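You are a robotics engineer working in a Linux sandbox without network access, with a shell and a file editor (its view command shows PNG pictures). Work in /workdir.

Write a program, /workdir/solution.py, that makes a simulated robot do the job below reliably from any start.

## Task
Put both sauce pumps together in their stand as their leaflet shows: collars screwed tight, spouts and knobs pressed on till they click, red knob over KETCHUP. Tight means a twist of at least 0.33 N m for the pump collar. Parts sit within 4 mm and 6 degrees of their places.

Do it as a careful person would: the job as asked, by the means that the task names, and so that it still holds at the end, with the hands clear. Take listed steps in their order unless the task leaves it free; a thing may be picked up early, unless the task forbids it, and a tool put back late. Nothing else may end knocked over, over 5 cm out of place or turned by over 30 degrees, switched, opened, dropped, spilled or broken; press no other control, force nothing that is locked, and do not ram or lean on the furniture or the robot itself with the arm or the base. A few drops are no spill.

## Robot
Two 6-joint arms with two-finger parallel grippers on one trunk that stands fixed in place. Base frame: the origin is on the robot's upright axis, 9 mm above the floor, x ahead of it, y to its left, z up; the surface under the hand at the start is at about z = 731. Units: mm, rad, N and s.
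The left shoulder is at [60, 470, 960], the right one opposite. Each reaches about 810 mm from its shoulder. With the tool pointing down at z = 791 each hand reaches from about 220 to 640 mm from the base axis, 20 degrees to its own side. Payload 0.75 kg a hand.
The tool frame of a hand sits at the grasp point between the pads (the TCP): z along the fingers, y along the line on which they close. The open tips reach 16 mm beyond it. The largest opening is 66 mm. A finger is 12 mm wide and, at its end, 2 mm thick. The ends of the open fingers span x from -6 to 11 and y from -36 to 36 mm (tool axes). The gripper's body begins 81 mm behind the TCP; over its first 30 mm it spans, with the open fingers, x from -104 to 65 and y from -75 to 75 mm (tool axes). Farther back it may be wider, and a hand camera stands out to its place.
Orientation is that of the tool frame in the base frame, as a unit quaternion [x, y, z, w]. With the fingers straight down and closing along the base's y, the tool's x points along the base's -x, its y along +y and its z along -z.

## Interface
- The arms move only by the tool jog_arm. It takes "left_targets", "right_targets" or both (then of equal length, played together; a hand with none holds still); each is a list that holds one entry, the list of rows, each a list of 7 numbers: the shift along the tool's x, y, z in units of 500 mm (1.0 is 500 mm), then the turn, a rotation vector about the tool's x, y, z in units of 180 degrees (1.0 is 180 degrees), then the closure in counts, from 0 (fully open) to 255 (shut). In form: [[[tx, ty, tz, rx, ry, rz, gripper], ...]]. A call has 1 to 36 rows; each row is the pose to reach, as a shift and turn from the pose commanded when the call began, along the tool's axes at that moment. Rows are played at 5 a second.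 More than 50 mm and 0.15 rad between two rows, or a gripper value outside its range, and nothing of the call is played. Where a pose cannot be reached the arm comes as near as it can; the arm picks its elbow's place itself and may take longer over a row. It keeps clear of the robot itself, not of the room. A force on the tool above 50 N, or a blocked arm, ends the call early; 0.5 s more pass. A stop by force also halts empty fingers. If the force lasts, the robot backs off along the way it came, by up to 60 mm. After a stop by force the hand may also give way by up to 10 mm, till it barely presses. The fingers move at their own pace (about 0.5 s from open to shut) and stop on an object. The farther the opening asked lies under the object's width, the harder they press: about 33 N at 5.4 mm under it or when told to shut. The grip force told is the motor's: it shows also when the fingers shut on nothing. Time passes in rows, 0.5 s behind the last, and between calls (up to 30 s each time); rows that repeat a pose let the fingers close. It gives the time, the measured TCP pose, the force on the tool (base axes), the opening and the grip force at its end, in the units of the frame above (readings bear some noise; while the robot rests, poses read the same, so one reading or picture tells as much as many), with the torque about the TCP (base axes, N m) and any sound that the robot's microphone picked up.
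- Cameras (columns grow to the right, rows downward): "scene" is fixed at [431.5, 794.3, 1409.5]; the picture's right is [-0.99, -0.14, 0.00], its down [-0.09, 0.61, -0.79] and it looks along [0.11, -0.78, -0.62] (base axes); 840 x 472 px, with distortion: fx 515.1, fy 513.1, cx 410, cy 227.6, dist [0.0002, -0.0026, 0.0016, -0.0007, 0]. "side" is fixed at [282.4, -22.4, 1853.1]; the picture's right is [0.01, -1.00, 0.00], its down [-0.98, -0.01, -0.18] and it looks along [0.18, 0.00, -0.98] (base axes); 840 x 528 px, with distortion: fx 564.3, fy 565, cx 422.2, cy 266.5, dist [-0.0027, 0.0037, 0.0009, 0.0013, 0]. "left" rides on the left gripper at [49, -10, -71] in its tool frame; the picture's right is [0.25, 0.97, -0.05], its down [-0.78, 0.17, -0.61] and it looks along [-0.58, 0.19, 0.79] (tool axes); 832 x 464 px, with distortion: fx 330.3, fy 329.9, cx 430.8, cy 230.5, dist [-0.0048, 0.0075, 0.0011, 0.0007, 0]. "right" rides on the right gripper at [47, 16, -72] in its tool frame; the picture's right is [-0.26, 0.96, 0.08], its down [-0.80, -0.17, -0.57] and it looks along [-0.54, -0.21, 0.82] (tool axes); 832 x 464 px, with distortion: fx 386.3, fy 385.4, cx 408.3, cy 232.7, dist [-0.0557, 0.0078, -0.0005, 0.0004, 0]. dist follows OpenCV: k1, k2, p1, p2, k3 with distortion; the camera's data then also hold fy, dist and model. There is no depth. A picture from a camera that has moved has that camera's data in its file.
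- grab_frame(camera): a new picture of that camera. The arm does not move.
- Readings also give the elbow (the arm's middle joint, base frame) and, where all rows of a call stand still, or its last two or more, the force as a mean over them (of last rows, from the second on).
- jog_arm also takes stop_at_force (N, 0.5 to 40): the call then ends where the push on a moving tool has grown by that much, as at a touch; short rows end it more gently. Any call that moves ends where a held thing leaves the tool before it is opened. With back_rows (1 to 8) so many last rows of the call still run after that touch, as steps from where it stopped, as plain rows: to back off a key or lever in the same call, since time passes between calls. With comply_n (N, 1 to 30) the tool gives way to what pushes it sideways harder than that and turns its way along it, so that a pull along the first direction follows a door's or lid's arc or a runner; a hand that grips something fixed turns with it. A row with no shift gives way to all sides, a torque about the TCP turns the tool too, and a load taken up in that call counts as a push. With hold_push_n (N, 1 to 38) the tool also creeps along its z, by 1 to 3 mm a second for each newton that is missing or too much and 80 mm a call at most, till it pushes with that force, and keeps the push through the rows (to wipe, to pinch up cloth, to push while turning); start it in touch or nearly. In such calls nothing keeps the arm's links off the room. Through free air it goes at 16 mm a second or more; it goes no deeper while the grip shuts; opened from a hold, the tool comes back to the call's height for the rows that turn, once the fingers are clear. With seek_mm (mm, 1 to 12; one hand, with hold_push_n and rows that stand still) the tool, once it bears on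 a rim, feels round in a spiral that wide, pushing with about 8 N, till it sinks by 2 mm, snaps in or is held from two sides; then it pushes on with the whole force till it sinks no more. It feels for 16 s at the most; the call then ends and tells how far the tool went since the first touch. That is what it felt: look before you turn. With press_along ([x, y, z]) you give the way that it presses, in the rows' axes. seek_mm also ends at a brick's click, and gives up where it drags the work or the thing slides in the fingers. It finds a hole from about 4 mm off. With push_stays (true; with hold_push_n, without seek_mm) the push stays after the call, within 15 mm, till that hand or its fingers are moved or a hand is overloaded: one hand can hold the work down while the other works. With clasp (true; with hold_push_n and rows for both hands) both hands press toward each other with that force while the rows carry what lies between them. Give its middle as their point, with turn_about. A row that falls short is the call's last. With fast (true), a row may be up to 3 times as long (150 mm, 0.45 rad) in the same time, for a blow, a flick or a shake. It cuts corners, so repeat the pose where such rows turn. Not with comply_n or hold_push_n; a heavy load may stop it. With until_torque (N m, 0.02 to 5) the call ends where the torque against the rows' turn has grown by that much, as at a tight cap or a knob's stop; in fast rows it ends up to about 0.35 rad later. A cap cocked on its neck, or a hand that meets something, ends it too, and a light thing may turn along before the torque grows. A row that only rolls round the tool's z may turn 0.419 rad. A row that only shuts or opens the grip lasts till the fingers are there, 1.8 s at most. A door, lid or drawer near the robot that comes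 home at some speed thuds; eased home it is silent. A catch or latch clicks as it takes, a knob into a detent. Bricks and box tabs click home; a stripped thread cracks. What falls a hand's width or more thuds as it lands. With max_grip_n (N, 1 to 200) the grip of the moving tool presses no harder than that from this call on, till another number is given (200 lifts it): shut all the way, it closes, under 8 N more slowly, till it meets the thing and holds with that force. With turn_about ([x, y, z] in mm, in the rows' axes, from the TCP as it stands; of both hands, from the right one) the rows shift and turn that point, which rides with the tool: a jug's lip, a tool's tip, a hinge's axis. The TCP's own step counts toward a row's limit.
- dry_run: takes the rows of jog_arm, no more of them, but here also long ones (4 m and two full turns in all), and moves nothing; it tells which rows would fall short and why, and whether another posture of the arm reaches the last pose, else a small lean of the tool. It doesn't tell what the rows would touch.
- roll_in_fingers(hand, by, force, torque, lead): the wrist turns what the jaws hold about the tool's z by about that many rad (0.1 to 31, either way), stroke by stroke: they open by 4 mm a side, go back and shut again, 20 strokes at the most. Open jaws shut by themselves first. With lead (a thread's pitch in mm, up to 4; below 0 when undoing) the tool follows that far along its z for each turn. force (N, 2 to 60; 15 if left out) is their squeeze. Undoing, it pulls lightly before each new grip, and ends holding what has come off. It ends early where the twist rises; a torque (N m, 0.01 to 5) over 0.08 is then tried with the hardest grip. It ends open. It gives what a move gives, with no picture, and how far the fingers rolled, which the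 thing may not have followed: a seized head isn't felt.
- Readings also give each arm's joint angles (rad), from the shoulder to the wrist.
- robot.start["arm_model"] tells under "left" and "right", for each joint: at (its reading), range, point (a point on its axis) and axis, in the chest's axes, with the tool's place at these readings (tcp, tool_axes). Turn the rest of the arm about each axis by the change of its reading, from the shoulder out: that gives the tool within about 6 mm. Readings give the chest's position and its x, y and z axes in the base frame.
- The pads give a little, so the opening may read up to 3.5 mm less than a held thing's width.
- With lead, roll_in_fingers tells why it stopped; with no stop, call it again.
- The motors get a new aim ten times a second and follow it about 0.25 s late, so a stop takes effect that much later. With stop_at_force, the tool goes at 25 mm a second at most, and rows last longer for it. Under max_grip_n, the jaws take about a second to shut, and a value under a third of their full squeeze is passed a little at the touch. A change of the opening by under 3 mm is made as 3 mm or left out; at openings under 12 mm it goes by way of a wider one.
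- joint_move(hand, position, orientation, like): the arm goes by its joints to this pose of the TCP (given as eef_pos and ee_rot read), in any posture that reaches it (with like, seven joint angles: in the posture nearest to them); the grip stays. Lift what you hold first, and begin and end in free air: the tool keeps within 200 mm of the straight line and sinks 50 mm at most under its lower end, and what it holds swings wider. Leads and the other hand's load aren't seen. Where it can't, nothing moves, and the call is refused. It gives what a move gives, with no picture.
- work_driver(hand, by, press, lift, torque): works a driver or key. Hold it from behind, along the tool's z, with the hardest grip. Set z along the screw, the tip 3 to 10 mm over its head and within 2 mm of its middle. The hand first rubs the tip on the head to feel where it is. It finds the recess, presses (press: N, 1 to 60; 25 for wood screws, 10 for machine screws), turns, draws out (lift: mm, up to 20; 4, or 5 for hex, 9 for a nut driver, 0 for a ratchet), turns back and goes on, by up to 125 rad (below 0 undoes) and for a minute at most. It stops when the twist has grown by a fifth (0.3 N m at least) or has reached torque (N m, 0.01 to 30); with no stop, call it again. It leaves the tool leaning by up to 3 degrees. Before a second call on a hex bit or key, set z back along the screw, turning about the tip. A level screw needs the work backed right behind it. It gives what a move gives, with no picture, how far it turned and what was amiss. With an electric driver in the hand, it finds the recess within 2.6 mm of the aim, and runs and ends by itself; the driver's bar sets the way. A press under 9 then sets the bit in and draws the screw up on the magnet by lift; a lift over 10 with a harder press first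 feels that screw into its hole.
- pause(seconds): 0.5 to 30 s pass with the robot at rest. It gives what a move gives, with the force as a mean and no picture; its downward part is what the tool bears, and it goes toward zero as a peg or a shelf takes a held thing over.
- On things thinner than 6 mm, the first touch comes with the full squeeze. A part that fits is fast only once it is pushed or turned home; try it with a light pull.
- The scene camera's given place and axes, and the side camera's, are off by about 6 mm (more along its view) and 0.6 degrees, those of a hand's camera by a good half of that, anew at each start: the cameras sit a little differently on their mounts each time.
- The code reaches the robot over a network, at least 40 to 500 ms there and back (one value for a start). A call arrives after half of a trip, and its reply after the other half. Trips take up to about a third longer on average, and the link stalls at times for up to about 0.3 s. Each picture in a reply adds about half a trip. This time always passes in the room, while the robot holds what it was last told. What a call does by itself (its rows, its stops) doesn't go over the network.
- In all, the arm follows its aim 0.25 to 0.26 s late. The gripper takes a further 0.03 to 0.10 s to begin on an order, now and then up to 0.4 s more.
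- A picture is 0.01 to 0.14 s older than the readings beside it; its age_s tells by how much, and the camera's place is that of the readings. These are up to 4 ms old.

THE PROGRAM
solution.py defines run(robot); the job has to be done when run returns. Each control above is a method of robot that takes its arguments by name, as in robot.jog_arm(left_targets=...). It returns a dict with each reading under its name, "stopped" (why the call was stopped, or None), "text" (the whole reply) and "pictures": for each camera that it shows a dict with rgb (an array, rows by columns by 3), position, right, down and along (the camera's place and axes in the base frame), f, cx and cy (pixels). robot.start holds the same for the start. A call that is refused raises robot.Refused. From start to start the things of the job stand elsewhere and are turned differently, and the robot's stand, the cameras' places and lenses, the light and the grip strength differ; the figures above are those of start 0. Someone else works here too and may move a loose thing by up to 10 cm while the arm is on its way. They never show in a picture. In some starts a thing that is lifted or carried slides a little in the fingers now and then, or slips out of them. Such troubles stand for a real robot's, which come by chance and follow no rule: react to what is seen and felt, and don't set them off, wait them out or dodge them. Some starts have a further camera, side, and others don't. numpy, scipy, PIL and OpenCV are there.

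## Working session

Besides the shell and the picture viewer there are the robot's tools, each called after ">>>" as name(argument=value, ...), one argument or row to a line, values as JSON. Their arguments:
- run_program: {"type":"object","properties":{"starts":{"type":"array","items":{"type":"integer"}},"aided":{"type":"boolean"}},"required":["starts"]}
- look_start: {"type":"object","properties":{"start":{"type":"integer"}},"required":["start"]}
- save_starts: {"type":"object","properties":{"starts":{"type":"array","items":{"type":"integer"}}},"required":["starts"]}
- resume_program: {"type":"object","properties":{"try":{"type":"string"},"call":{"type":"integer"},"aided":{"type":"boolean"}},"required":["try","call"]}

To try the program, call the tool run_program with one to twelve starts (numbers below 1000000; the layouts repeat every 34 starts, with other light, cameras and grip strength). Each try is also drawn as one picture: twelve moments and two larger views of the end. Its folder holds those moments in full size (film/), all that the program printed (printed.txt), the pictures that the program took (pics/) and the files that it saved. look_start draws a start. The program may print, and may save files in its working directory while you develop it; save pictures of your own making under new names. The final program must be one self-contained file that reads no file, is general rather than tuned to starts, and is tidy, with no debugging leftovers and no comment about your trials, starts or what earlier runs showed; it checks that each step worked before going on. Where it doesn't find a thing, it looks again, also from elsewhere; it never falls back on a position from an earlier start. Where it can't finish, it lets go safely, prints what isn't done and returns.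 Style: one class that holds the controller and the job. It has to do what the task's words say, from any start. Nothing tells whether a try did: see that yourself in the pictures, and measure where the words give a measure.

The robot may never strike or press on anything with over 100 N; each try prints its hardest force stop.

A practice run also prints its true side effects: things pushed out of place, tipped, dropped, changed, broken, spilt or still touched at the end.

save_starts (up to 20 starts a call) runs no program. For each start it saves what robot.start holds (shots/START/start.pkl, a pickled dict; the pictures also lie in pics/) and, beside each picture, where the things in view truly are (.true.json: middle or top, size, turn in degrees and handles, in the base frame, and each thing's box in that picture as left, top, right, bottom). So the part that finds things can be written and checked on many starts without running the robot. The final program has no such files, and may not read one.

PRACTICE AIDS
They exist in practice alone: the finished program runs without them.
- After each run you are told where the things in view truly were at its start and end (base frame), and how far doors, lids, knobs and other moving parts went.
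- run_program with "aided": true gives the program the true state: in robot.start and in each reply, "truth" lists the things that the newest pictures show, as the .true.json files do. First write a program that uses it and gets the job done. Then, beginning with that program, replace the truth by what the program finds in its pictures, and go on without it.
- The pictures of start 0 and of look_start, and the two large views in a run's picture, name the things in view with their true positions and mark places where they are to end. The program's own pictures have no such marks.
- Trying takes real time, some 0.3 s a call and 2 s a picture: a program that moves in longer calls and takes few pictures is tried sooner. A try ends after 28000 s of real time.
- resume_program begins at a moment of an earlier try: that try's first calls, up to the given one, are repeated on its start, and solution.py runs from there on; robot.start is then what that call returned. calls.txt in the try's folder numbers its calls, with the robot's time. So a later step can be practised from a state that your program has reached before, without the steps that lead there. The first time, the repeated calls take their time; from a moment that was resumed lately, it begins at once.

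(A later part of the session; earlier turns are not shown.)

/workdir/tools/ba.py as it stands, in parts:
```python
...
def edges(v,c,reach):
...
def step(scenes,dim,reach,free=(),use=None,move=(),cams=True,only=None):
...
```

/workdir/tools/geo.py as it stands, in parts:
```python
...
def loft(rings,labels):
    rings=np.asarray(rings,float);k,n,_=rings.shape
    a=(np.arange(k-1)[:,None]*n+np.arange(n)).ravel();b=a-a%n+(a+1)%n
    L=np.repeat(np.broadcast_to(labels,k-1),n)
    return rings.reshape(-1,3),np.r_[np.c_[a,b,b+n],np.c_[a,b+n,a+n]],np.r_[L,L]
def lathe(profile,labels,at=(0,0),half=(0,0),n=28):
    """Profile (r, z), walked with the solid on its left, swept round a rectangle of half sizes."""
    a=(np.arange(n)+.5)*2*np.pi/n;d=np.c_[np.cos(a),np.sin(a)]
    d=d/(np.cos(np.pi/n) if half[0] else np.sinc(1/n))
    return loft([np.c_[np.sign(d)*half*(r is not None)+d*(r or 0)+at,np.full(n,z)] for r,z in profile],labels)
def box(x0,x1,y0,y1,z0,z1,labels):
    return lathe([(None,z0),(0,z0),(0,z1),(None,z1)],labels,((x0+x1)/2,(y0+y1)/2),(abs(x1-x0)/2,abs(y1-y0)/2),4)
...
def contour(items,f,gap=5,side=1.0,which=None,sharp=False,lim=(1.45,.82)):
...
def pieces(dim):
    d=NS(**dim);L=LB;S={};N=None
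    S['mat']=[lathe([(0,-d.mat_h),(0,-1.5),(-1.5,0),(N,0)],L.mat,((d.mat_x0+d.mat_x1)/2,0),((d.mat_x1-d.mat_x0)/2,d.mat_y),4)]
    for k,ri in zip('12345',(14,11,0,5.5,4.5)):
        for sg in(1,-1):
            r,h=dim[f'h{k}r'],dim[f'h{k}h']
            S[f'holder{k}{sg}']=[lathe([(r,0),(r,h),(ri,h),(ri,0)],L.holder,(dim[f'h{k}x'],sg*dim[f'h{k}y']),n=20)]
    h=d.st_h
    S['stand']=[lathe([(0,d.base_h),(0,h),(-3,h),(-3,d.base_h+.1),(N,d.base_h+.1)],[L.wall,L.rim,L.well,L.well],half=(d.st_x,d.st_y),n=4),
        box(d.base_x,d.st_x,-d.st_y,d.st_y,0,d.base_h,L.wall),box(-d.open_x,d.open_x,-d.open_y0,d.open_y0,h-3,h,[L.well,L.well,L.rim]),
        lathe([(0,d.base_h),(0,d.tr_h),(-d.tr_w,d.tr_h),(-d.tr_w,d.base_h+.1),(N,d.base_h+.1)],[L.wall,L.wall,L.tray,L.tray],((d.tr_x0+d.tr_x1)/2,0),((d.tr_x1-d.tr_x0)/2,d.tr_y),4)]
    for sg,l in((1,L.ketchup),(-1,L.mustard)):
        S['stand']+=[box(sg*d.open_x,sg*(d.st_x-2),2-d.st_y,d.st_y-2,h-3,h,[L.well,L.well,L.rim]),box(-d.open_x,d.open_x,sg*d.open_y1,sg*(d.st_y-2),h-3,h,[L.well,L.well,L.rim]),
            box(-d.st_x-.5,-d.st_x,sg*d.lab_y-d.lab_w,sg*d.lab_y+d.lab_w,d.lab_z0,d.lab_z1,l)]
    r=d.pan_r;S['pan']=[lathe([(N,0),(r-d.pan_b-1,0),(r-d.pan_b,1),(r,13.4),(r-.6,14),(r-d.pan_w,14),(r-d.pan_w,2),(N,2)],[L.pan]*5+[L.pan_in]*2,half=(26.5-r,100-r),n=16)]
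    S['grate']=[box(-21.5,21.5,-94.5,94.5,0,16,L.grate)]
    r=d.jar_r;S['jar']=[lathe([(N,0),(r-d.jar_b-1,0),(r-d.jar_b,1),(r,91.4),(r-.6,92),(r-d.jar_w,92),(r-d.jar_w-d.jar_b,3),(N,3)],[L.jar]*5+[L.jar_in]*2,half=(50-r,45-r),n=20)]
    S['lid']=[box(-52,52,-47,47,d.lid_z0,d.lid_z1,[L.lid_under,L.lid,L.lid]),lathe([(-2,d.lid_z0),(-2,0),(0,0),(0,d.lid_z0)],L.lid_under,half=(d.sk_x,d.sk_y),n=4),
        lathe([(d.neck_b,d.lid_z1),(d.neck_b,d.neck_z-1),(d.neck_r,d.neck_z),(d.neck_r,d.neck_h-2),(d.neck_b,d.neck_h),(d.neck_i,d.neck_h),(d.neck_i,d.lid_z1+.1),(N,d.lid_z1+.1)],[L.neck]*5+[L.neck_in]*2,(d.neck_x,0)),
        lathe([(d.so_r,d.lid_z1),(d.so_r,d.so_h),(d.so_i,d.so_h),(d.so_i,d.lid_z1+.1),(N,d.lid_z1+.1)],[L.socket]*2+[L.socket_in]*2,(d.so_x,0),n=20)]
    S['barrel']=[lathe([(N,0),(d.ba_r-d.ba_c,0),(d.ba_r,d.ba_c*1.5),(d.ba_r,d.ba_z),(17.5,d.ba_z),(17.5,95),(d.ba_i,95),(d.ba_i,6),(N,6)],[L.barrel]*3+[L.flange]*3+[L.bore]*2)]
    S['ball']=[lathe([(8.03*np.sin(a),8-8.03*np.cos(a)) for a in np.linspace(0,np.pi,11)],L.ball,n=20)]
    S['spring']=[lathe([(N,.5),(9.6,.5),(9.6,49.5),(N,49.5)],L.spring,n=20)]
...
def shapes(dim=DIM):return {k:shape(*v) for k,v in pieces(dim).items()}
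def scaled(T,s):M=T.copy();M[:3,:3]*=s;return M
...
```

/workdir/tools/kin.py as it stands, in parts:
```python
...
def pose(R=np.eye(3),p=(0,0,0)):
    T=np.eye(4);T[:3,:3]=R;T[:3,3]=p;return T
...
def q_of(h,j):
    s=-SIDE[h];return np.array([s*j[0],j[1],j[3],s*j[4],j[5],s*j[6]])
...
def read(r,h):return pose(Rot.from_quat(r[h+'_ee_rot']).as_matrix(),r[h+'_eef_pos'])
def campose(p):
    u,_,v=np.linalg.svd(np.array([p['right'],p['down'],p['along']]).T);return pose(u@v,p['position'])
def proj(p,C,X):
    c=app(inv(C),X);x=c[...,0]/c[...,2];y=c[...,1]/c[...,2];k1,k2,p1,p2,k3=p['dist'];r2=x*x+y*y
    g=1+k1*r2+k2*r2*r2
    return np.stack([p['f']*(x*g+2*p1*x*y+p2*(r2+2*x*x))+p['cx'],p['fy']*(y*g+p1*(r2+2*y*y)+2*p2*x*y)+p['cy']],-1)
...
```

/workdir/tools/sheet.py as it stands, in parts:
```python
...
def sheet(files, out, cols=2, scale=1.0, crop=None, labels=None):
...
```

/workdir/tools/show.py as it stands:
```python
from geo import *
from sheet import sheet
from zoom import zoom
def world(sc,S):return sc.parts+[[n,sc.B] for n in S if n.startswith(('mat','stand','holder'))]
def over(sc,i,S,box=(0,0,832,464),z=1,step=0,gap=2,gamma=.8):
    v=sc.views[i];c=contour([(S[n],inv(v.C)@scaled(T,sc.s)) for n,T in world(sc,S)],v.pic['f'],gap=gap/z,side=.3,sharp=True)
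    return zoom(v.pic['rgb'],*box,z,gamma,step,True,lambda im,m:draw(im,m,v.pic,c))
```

View /workdir/v/a.png

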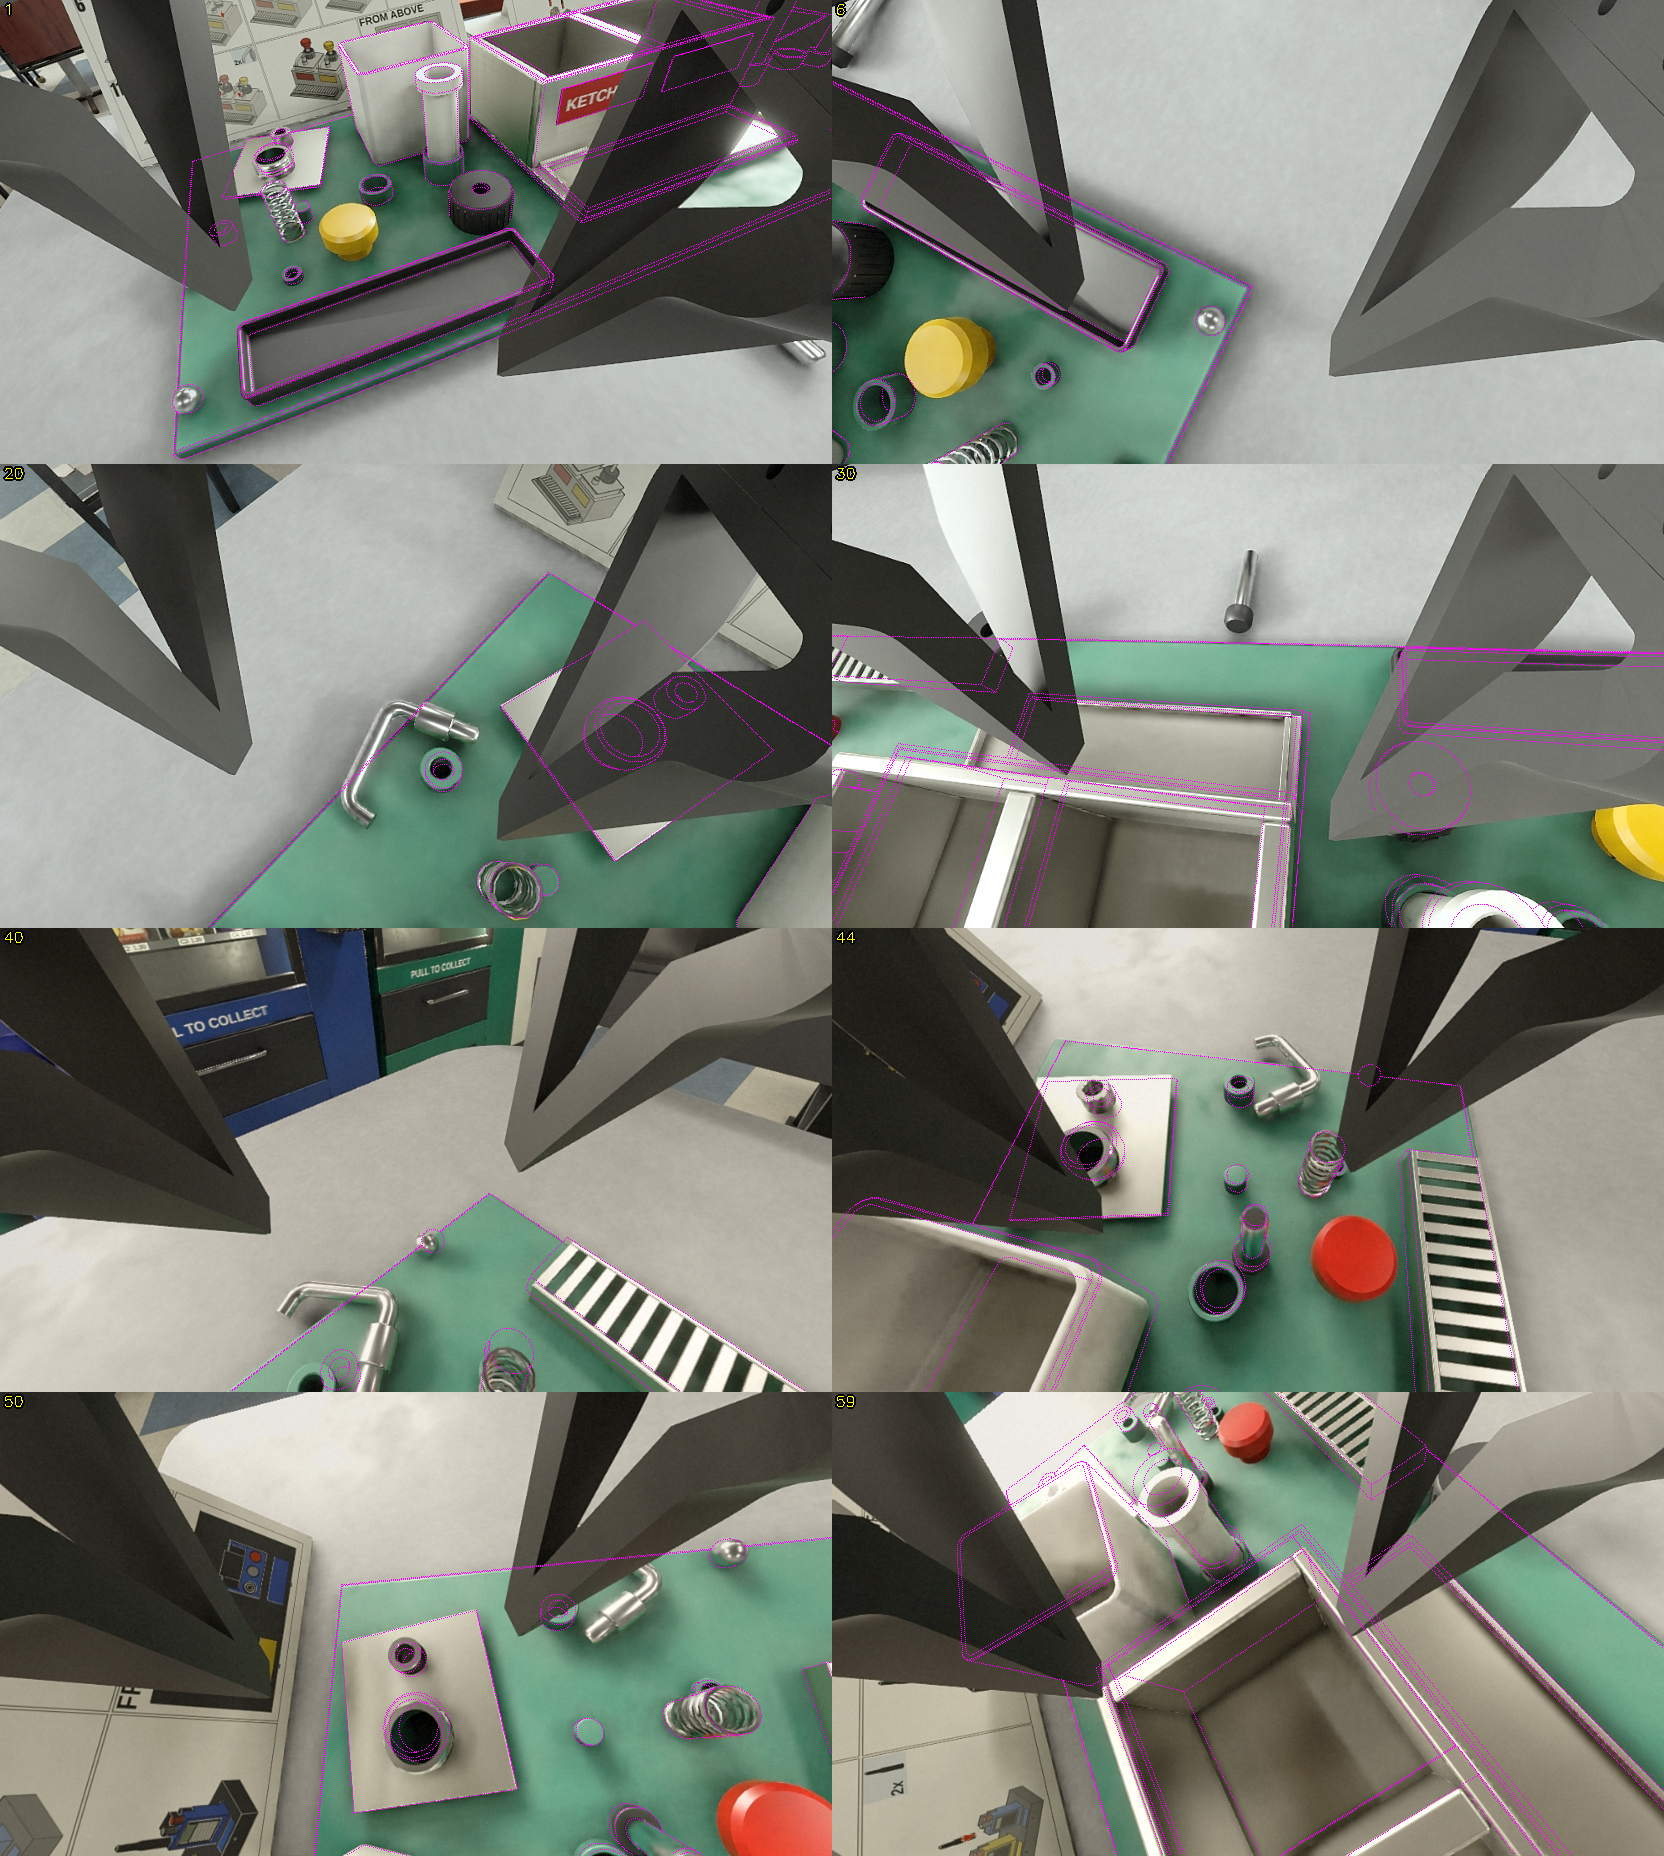

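```bash
cd /workdir && cat > tools/kerr.py <<'EOF'
from ba import *
from scipy.optimize import least_squares
def frames(h,q):
    """joint axes and points"""
    p0=np.array([60,470*SIDE[h],960.]);R0=rz(q[0]);R1=R0@ry(q[1]);p2=p0+R1@[60,0,300];R2=R1@ry(q[2]-np.pi/2);p4=p2+R2[:,0]*300
    R3=R2@rx(q[3]);R4=R3@ry(q[4]);R5=R4@rx(q[5])
    return np.array([R0[:,2],R0[:,1],R1[:,1],R2[:,0],R3[:,1],R4[:,0]]),np.array([p0,p0,p2,p4,p4,p4]),R5
def grav(h,q):
    A,P,R=frames(h,q);M=[(0.8,(P[1]+P[2]*2)/3,1),(0.8,P[2]+A[3]*105,2),(0.32,P[2]+A[3]*250,3),(0.41,P[4]+A[5]*47,4),(0.55,P[4]+A[5]*110,5)]
    t=np.zeros(6)
    for m,c,j in M:
        for k in range(j+1):t[k]+=np.cross(c-P[k],[0,0,-9.81*m])@A[k]/1000
    return t
def info(sc,v,S):
    I=inv(v.C);f=v.pic['f'];c=contour([(S[n],I@scaled(T,sc.s)) for n,T in world(sc,S)],f,gap=4,side=.5)
    if len(c.P)<10:return np.eye(6)*1e-9,0
    off,ok=edges(v,c,3);w=ok/(1+(off/.7)**2)**2
    X=app(v.C,c.P);G=np.c_[c.n,-(c.n*c.P[:,:2]).sum(1)/c.P[:,2]]*(f/c.P[:,2:])@v.C[:3,:3].T;J=np.c_[np.cross(X-v.C[:3,3],G),G]
    return J.T@(J*w[:,None]),np.mean(np.abs(off[ok])<1)
def model(h,v,x):
    T=fk(h,v.q+x[:6]+x[12:18]*v.g+x[18:24]*np.tanh(v.g/.03))@inv(fk(h,v.q))@campose(v.pic)
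    return T@pose(Rot.from_rotvec(x[6:9]).as_matrix(),x[9:12])
def diff(A,B):return np.r_[Rot.from_matrix(A[:3,:3]@B[:3,:3].T).as_rotvec(),A[:3,3]-B[:3,3]]
def fit(sc,h,S,quiet=False):
    V=[v for v in sc.views if v.hand==h]
    for v in V:
        v.q=ik(h,read(v.r,h));v.q=q_of(h,v.r[h+'_joint angles']) if v.q is None else v.q;v.g=grav(h,v.q);H,v.fit=info(sc,v,S)
        v.W=np.linalg.cholesky(np.linalg.inv(np.linalg.inv(H+1e-9*np.eye(6))*20/max(v.fit-.35,.02)**2*.1+np.diag([.002**2]*3+[.5**2]*3))).T
    pr=np.r_[[.03]*6,[.008]*3,[3]*3,[.01]*6,[.01]*6]
    def res(x):
        o=[]
        for v in V:
            r=v.W@diff(model(h,v,x),v.C);n=r@r+1e-9;o.append(r*np.sqrt(8*np.log1p(n/8)/n))
        return np.r_[np.concatenate(o),x/pr]
    x=least_squares(res,np.zeros(24),x_scale=pr).x
    D=np.array([diff(model(h,v,x),v.C) for v in V]);np.set_printoptions(precision=2,suppress=True,linewidth=150)
    if not quiet:print(sc.start,h,'off',np.degrees(x[:6]),'cam',np.degrees(x[6:9]),x[9:12],'\n  comp',np.degrees(x[12:18]),'lash',np.degrees(x[18:]),'\n  res',np.degrees(np.median(np.abs(D[:,:3]),0)),np.median(np.abs(D[:,3:]),0),'fit',np.median([v.fit for v in V]).round(2))
    return x,V
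EOF
cat > /tmp/a.py <<'EOF'
import sys; sys.path.insert(0,'tools')
from kerr import *
scenes,dim=pickle.load(open('v/scenes1.pkl','rb'));dim['neck_x']=16;
free=[k for k in dim if k.startswith(('mat_x','mat_y','st_','h1','h2','h3','h4','h5','lab_','base_x','tr_x','tr_y','open_','neck_x','so_x'))]
for it in range(3):
    S=shapes(dim)
    for sc in scenes:
        for h in SIDE:
            x,V=fit(sc,h,S,it==1)
            for v in V:v.old=(v.C,v.fit);v.C=model(h,v,x)
    for reach in(8,6,5,4,4):step(scenes,dim,reach)
    for sc in scenes:
        for v in sc.views:
            if info(sc,v,S)[1]<v.old[1]-.05:v.C=v.old[0]
    for reach in(5,4,4,4):print(step(scenes,dim,reach,free,move=('mat',)))
print({k:round(float(dim[k]),1) for k in free})
for sc in scenes:print([round(float(getattr(v,'fit',0)),1) for v in sc.views])
pickle.dump((scenes,dim),open('v/scenes2.pkl','wb'))
EOF
time python /tmp/a.py
```

```text
6 left off [-0.11 -0.06 -0.52  0.03 -0.85  1.45] cam [0.02 0.03 0.22] [-1.89  1.98  0.79] 
  comp [-0.   -0.01  0.26  0.02 -0.    0.  ] lash [ 0.   -0.01 -0.06  0.02 -0.04  0.  ] 
  res [0.47 0.6  0.23] [2.33 1.66 1.34] fit 0.52
6 right off [ 0.28  0.3  -0.47 -0.91 -0.33 -6.37] cam [-0.46  0.49 -0.19] [ 1.56 -1.12  0.37] 
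  comp [ 0.    0.02  0.07  0.16 -0.01  0.  ] lash [ 0.    0.03 -0.05 -0.07  0.01  0.  ] 
  res [1.51 1.12 1.24] [7.76 5.32 3.32] fit 0.43
3 left off [ 0.57  0.84  0.4  -1.02  2.62  3.29] cam [ 0.17 -0.19  0.12] [ 0.73  2.05 -5.8 ] 
  comp [-0.   -0.   -0.52  0.41 -0.31  0.  ] lash [ 0.    0.09  0.04 -0.    0.07  0.  ] 
  res [0.38 0.6  0.38] [2.28 1.65 3.16] fit 0.58
3 right off [ 0.66  0.38 -0.1  -1.9  -0.65 -0.68] cam [-0.31 -0.16 -0.19] [ 1.55  1.89 -3.3 ] 
  comp [-0.   -0.02  0.07 -0.35 -0.27 -0.  ] lash [ 0.    0.04 -0.01  0.11 -0.01  0.  ] 
  res [1.18 0.93 0.49] [2.55 2.73 5.56] fit 0.5
0.886
0.777
0.752
0.735
0.743
0.693
0.679
0.674
6 left off [-0.19 -0.35  0.09  0.12 -0.8   1.35] cam [0.08 0.13 0.33] [-2.38  2.27  1.9 ] 
  comp [ 0.    0.01  0.1   0.03 -0.27  0.  ] lash [-0.   -0.04  0.01  0.03 -0.01  0.  ] 
  res [0.12 0.21 0.11] [0.61 0.58 0.55] fit 0.63
6 right off [ 0.44 -0.13 -0.16 -0.9  -0.26 -6.43] cam [ 0.05  0.53 -0.2 ] [ 0.65 -0.33  5.23] 
  comp [ 0.    0.02  0.03  0.14  0.09 -0.  ] lash [ 0.   -0.01 -0.02 -0.02 -0.08  0.  ] 
  res [0.08 0.1  0.06] [0.29 0.7  0.46] fit 0.64
3 left off [ 0.72  0.41  0.53 -1.25  2.62  3.6 ] cam [ 0.11 -0.32  0.06] [ 1.15  1.44 -3.74] 
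  comp [ 0.    0.03 -0.53  0.66  0.32  0.  ] lash [ 0.    0.05  0.06 -0.07  0.06  0.  ] 
  res [0.14 0.42 0.18] [0.94 1.07 0.79] fit 0.69
3 right off [ 0.86  0.34 -0.2  -2.25 -0.5  -0.66] cam [0.1  0.14 0.03] [-0.35  3.23 -0.14] 
  comp [-0.   -0.02  0.06  0.14 -0.42  0.  ] lash [-0.    0.04 -0.02 -0.05  0.04  0.  ] 
  res [0.16 0.13 0.12] [0.24 0.73 0.78] fit 0.68
0.706
0.678
0.665
0.657
{'mat_x0': -179.2, 'mat_x1': 138.9, 'mat_y': 409.7, 'st_x': 59.4, 'st_y': 111.0, 'st_h': 83.5, 'open_x': 52.2, 'open_y0': 6.7, 'open_y1': 100.8, 'base_x': -123.3, 'tr_x0': -124.8, 'tr_x1': -61.0, 'tr_y': 106.2, 'lab_y': 53.9, 'lab_w': 40.3, 'lab_z0': 44.7, 'lab_z1': 74.9, 'neck_x': 18.1, 'so_x': -29.2, 'h1x': -19.6, 'h1y': 175.1, 'h1r': 18.1, 'h1h': 23.3, 'h2x': -19.6, 'h2y': 240.1, 'h2r': 14.4, 'h2h': 12.0, 'h3x': -19.6, 'h3y': 305.2, 'h3r': 6.7, 'h3h': 12.8, 'h4x': -11.6, 'h4y': 375.4, 'h4r': 11.1, 'h4h': 10.4, 'h5x': -82.0, 'h5y': 325.1, 'h5r': 7.2, 'h5h': 2.4}
[0.6, 0.6, 0.7, 0.5, 0.6, 0.6, 0.7, 0.7, 0.6, 0.6, 0.6, 0.6, 0.6, 0.5, 0.6, 0.7, 0.6, 0.6, 0.7, 0.6, 0.6, 0.6, 0.6, 0.6, 0.7, 0.6, 0.6, 0.7, 0.6, 0.7, 0.8, 0.8, 0.7, 0.6, 0.7, 0.6, 0.6, 0.6, 0.6, 0.7, 0.7, 0.6, 0.5, 0.6, 0.7, 0.7, 0.6, 0.7, 0.6, 0.6, 0.5, 0.6, 0.6]
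[0.6, 0.7, 0.7, 0.6, 0.7, 0.5, 0.7, 0.9, 0.7, 0.7, 0.7, 0.7, 0.6, 0.6, 0.7, 0.6, 0.6, 0.6, 0.6, 0.6, 0.9, 0.7, 0.6, 0.6, 0.7, 0.7, 0.5, 0.8, 0.7, 0.6, 0.7, 0.6, 0.7, 0.7, 0.6, 0.6, 0.8, 0.7, 0.7, 0.6, 0.8, 0.7, 0.6, 0.6, 0.6, 0.6, 0.6, 0.7, 0.6, 0.6, 0.8, 0.6, 0.6, 0.8, 0.6, 0.6, 0.7, 0.7, 0.5, 0.7, 0.7, 0.6, 0.7, 0.6]
real	1m55.316s
user	3m20.884s
sys	0m13.445s
```

```bash
cd /workdir
cat > /tmp/a.py <<'EOF'
import sys; sys.path.insert(0,'tools')
from kerr import *
scenes,dim=pickle.load(open('v/scenes2.pkl','rb'))
free=[k for k in dim if not k.startswith(('kn_','sp_','pl_','hub','sk_','co_b','ba_c','gr_'))]
for it in range(2):
    S=shapes(dim)
    for sc in scenes:
        for h in SIDE:
            x,V=fit(sc,h,S,it==0)
            for v in V:v.old=(v.C,v.fit);v.C=model(h,v,x)
    for reach in(5,4,4):step(scenes,dim,reach)
    for sc in scenes:
        for v in sc.views:
            if info(sc,v,S)[1]<v.old[1]-.1:v.C=v.old[0]
    for reach in(5,4,4,4,4,3,3):print(step(scenes,dim,reach,free,move=('mat',)))
print({k:round(float(dim[k]),1) for k in free})
pickle.dump((scenes,dim),open('v/scenes3.pkl','wb'))
EOF
time python /tmp/a.py
cat > tools/crops.py <<'EOF'
from kerr import *
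def crops(scenes,S,name,n=6,size=400,at=None,rad=None,raw=False,skip=0):
    c=[]
    for sc in scenes:
        for nm,T in world(sc,S):
            if nm!=name:continue
            X=app(scaled(T,sc.s),S[nm].mid if at is None else at);R=S[nm].radius if rad is None else rad
            for i,v in enumerate(sc.views):
                z=app(inv(v.C),X)[2]
                if z<40:continue
                u=proj(v.pic,v.C,X);r=int(R*v.pic['f']/z*1.05)
                if u[0]<r or u[1]<r*.7 or u[0]>831-r or u[1]>463-r*.7 or r>230:continue
                u[1]=np.clip(u[1],r,463-r);b=(int(u[0])-r,int(u[1])-r,int(u[0])+r,int(u[1])+r)
                c.append((r*(1-v.fm[b[1]:b[3],b[0]:b[2]].mean())**3,sc,i,b,(X-v.C[:3,3])/np.linalg.norm(X-v.C[:3,3])@T[:3,:3]))
    out=[];seen=[]
    for k in range(n+skip):
        j=max(range(len(c)),key=lambda j:c[j][0]*min([1]+[np.linalg.norm(c[j][4]-d)*1.5+.1 for d in seen]));_,sc,i,b,d=c.pop(j);seen.append(d)
        if k<skip:continue
        im=over(sc,i,S,b,size/(b[2]-b[0]),gap=4 if not raw else 1000);out.append(im)
    return out
EOF
cat > /tmp/b.py <<'EOF'
import sys; sys.path.insert(0,'tools')
from crops import *
scenes,dim=pickle.load(open('v/scenes3.pkl','rb'));S=shapes(dim)
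sheet(crops(scenes,S,'stand',3,550,(-70,80,40),70)+crops(scenes,S,'stand',3,550,(-70,-80,40),70)+crops(scenes,S,'stand',3,550,(0,40,80),70),'v/a.png',3)
EOF
python /tmp/b.py
```

```text
0.713
0.598
0.565
0.54
0.521
0.662
0.627
6 left off [-0.16 -0.41 -0.08  0.1  -0.88  1.38] cam [0.1  0.13 0.34] [-2.37  2.07  2.34] 
  comp [ 0.    0.01  0.18  0.13 -0.22 -0.  ] lash [-0.   -0.05 -0.01  0.02 -0.01  0.  ] 
  res [0.08 0.11 0.07] [0.39 0.45 0.39] fit 0.74
6 right off [ 0.42 -0.22 -0.29 -0.85 -0.29 -6.44] cam [ 0.08  0.52 -0.21] [ 0.68 -0.68  6.2 ] 
  comp [-0.    0.02  0.1   0.27  0.07  0.  ] lash [ 0.   -0.02 -0.03 -0.02 -0.05  0.  ] 
  res [0.09 0.13 0.07] [0.44 0.61 0.24] fit 0.75
3 left off [ 0.79  0.32  0.7  -1.35  2.65  3.68] cam [ 0.13 -0.28  0.11] [ 0.93  1.46 -3.47] 
  comp [ 0.    0.04 -0.58  0.7   0.62 -0.  ] lash [ 0.    0.04  0.08 -0.09  0.04  0.  ] 
  res [0.14 0.3  0.18] [1.03 0.92 0.62] fit 0.78
3 right off [ 0.85  0.02 -0.23 -2.26 -0.59 -0.67] cam [0.14 0.16 0.03] [-0.49  3.06  0.43] 
  comp [-0.    0.    0.11  0.22 -0.3  -0.  ] lash [-0.    0.   -0.03 -0.06  0.03  0.  ] 
  res [0.18 0.12 0.14] [0.38 0.62 0.5 ] fit 0.78
0.526
0.505
0.493
0.488
0.486
0.64
0.616
{'mat_x0': -179.7, 'mat_x1': 140.1, 'mat_y': 410.2, 'mat_h': 8.2, 'st_x': 59.5, 'st_y': 111.9, 'st_h': 84.2, 'open_x': 52.3, 'open_y0': 6.9, 'open_y1': 101.3, 'base_x': -119.6, 'base_h': 9.5, 'tr_x0': -124.7, 'tr_x1': -61.7, 'tr_y': 106.8, 'tr_h': 10.7, 'tr_w': 2.8, 'lab_y': 54.0, 'lab_w': 40.2, 'lab_z0': 45.4, 'lab_z1': 75.8, 'pan_r': 5.0, 'pan_w': 2.7, 'pan_b': 0.7, 'jar_r': 7.2, 'jar_w': 2.4, 'jar_b': 0.4, 'lid_z0': 7.9, 'lid_z1': 8.1, 'neck_x': 18.1, 'neck_r': 18.9, 'neck_b': 18.3, 'neck_z': 13.4, 'neck_i': 14.3, 'neck_h': 24.6, 'so_x': -29.9, 'so_r': 10.4, 'so_i': 6.1, 'so_h': 22.6, 'ba_r': 13.8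, 'ba_z': 84.9, 'ba_i': 12.0, 'pi_h': 12.7, 'pi_c': 2.6, 'rod_r': 5.9, 'co_i': 6.8, 'co_r': 24.4, 'co_c': 2.3, 'h1x': -19.7, 'h1y': 175.2, 'h1r': 18.0, 'h1h': 24.0, 'h2x': -19.7, 'h2y': 240.3, 'h2r': 14.4, 'h2h': 13.3, 'h3x': -19.6, 'h3y': 305.3, 'h3r': 6.7, 'h3h': 13.6, 'h4x': -11.5, 'h4y': 375.5, 'h4r': 11.0, 'h4h': 13.9, 'h5x': -81.7, 'h5y': 325.4, 'h5r': 7.3, 'h5h': 3.2}
real	1m33.565s
user	2m44.665s
sys	0m10.075s
```

View /workdir/v/a.png

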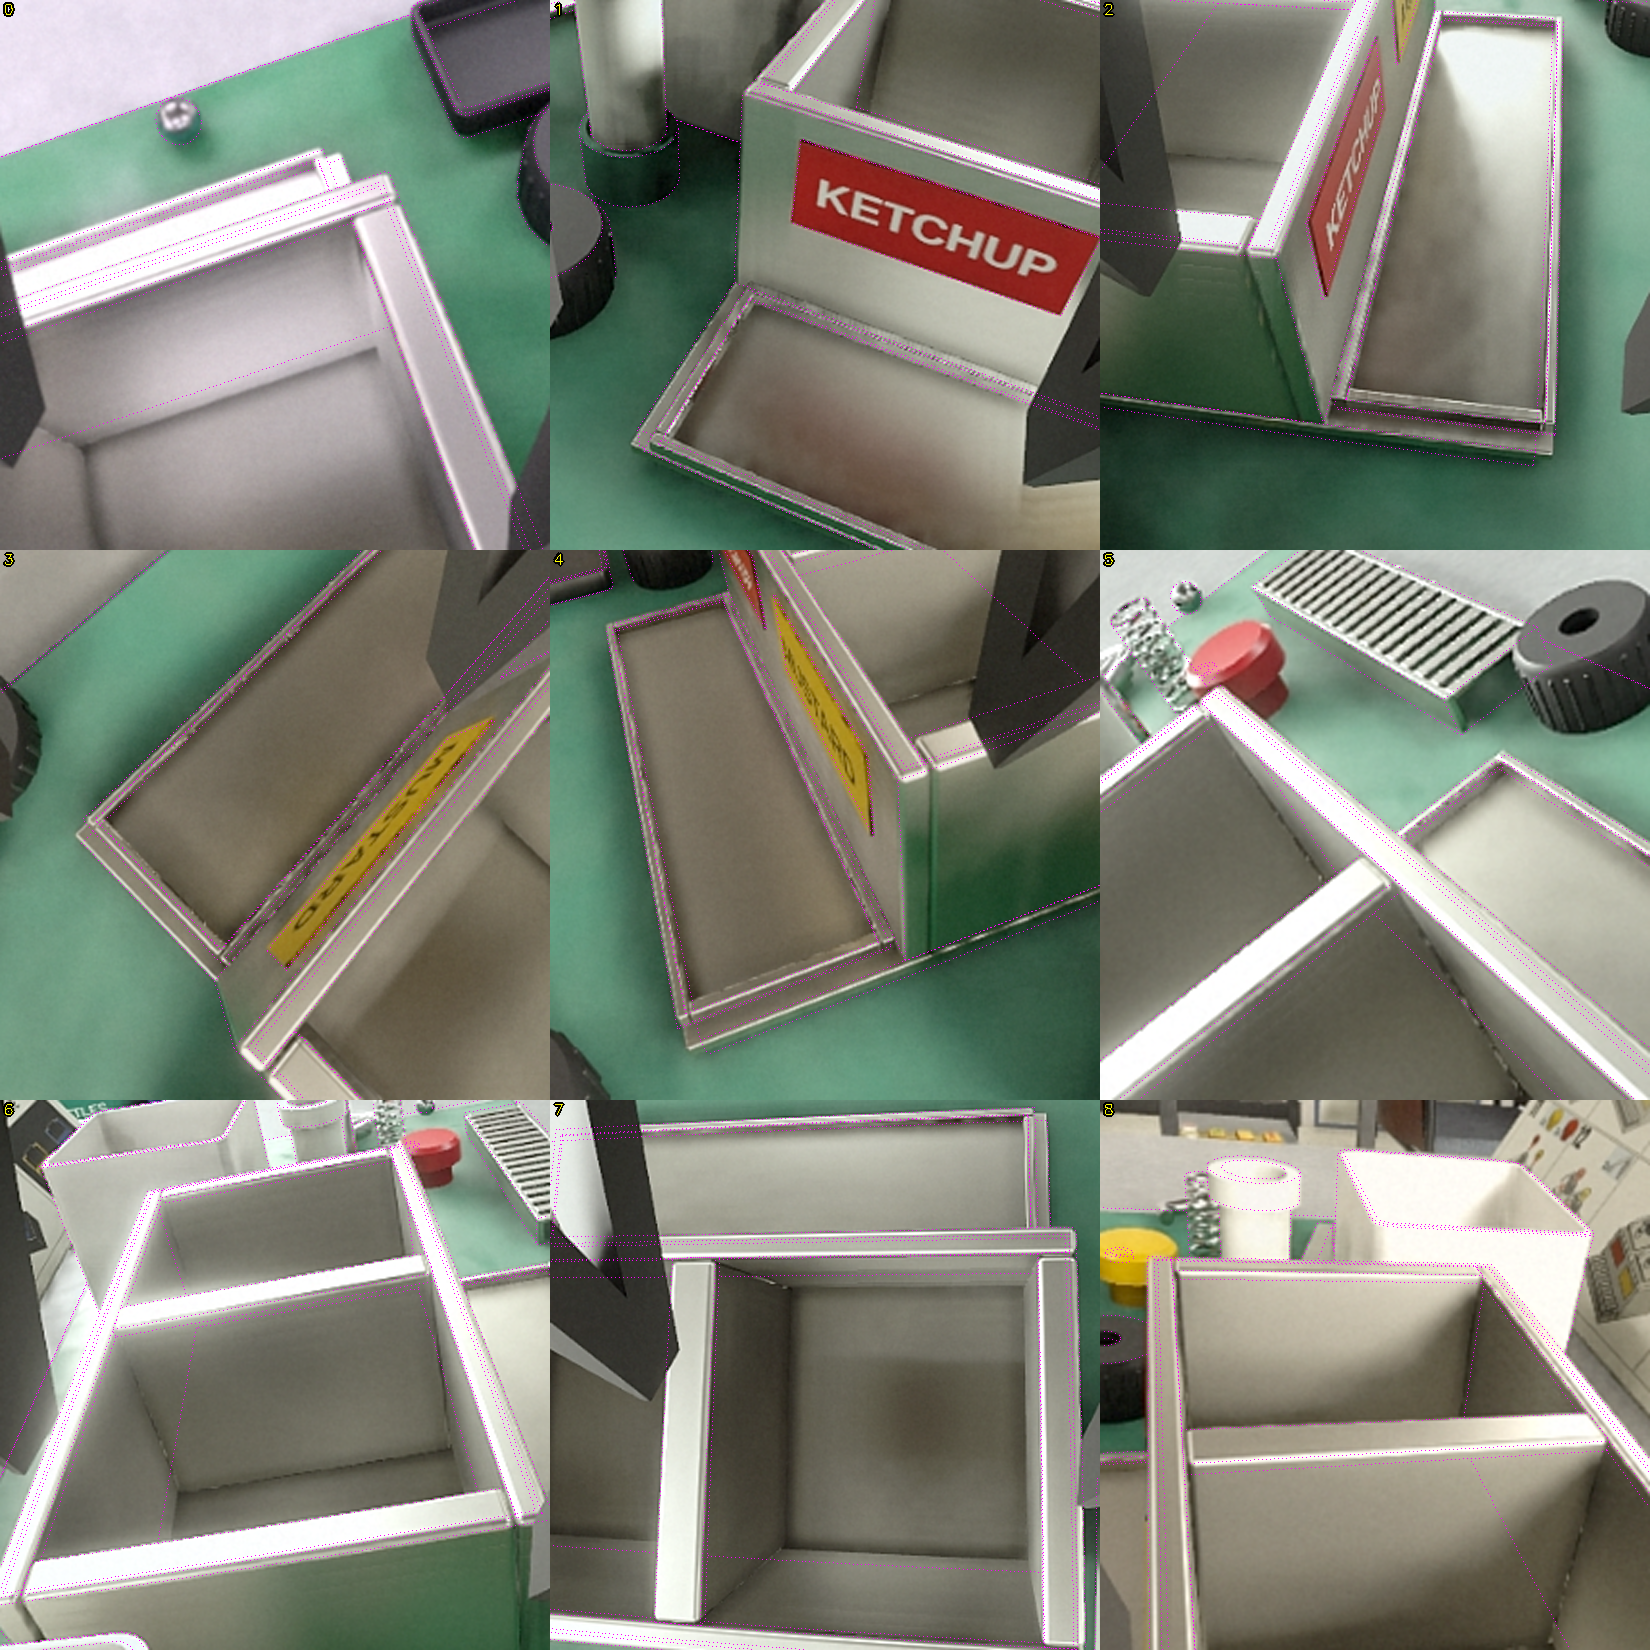

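```bash
cd /workdir && python - <<'EOF'
import re
s=open('tools/geo.py').read()
a=s.index("    h=d.st_h\n");b=s.index("    r=d.pan_r;")
s=s[:a]+'''    h=d.st_h;w=(d.open_y1-d.open_y0)/2;c=(d.open_y1+d.open_y0)/2
    rect=lambda x0,x1,y0,y1,z:[(x1,y1,z),(x0,y1,z),(x0,y0,z),(x1,y0,z)]
    S['stand']=[lathe([(0,d.base_h),(0,h)],L.wall,half=(d.st_x,d.st_y),n=4),box(d.base_x,d.st_x,-d.st_y,d.st_y,0,d.base_h,L.wall),
        lathe([(0,d.base_h),(0,d.tr_h),(-d.tr_w,d.tr_h),(-d.tr_w,d.base_h+.1),(N,d.base_h+.1)],[L.wall,L.wall,L.tray,L.tray],((d.tr_x0+d.tr_x1)/2,0),((d.tr_x1-d.tr_x0)/2,d.tr_y),4)]
    for sg,l in((1,L.ketchup),(-1,L.mustard)):
        S['stand']+=[loft([rect(-d.st_x,d.st_x,*sorted((0,sg*d.st_y)),h)]+[rect(-d.open_x*k,d.open_x*k,sg*c-w*k,sg*c+w*k,z) for k,z in((1,h),(1,d.base_h+.1),(0,d.base_h+.1))],[L.rim,L.well,L.well]),
            box(-d.st_x-.5,-d.st_x,sg*d.lab_y-d.lab_w,sg*d.lab_y+d.lab_w,d.lab_z0,d.lab_z1,l)]
'''+s[b:]
open('tools/geo.py','w').write(s)
EOF
cat > /tmp/a.py <<'EOF'
import sys; sys.path.insert(0,'tools')
from crops import *
scenes,dim=pickle.load(open('v/scenes3.pkl','rb'));dim.update(base_h=4,base_x=-125,lid_z0=5,lid_z1=8)
free=[k for k in dim if not k.startswith(('kn_','sp_','pl_','hub','sk_','co_b','ba_c','gr_'))]
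for reach in(4,4,3,3,3,2,2):print(step(scenes,dim,reach,free,move=('mat',)))
print({k:round(float(dim[k]),1) for k in free})
pickle.dump((scenes,dim),open('v/scenes4.pkl','wb'));S=shapes(dim)
sheet(crops(scenes,S,'lid',8,410,(0,0,12),55)+crops(scenes,S,'barrel',4,410)+crops(scenes,S,'plunger',2,410)+crops(scenes,S,'collar',2,410),'v/a.png',4)
EOF
python /tmp/a.py
```

```text
0.507
0.489
0.582
0.557
0.547
0.512
0.502
{'mat_x0': -179.8, 'mat_x1': 140.0, 'mat_y': 410.2, 'mat_h': 8.2, 'st_x': 59.4, 'st_y': 111.8, 'st_h': 84.2, 'open_x': 52.3, 'open_y0': 6.9, 'open_y1': 101.2, 'base_x': -123.9, 'base_h': 6.5, 'tr_x0': -124.8, 'tr_x1': -61.6, 'tr_y': 107.0, 'tr_h': 10.8, 'tr_w': 2.9, 'lab_y': 54.0, 'lab_w': 40.1, 'lab_z0': 45.5, 'lab_z1': 75.9, 'pan_r': 5.0, 'pan_w': 2.8, 'pan_b': 0.7, 'jar_r': 7.0, 'jar_w': 2.3, 'jar_b': 0.5, 'lid_z0': 7.9, 'lid_z1': 8.1, 'neck_x': 18.1, 'neck_r': 18.9, 'neck_b': 18.2, 'neck_z': 13.8, 'neck_i': 14.3, 'neck_h': 24.5, 'so_x': -29.9, 'so_r': 10.4, 'so_i': 6.0, 'so_h': 22.5, 'ba_r': 13.8, 'ba_z': 84.9, 'ba_i': 12.0, 'pi_h': 12.8, 'pi_c': 2.5, 'rod_r': 5.9, 'co_i': 6.8, 'co_r': 24.4, 'co_c': 2.3, 'h1x': -19.7, 'h1y': 175.2, 'h1r': 18.0, 'h1h': 24.0, 'h2x': -19.8, 'h2y': 240.3, 'h2r': 14.4, 'h2h': 13.4, 'h3x': -19.7, 'h3y': 305.3, 'h3r': 6.7, 'h3h': 13.6, 'h4x': -11.6, 'h4y': 375.5, 'h4r': 11.0, 'h4h': 13.9, 'h5x': -81.8, 'h5y': 325.4, 'h5r': 7.3, 'h5h': 3.5}
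```

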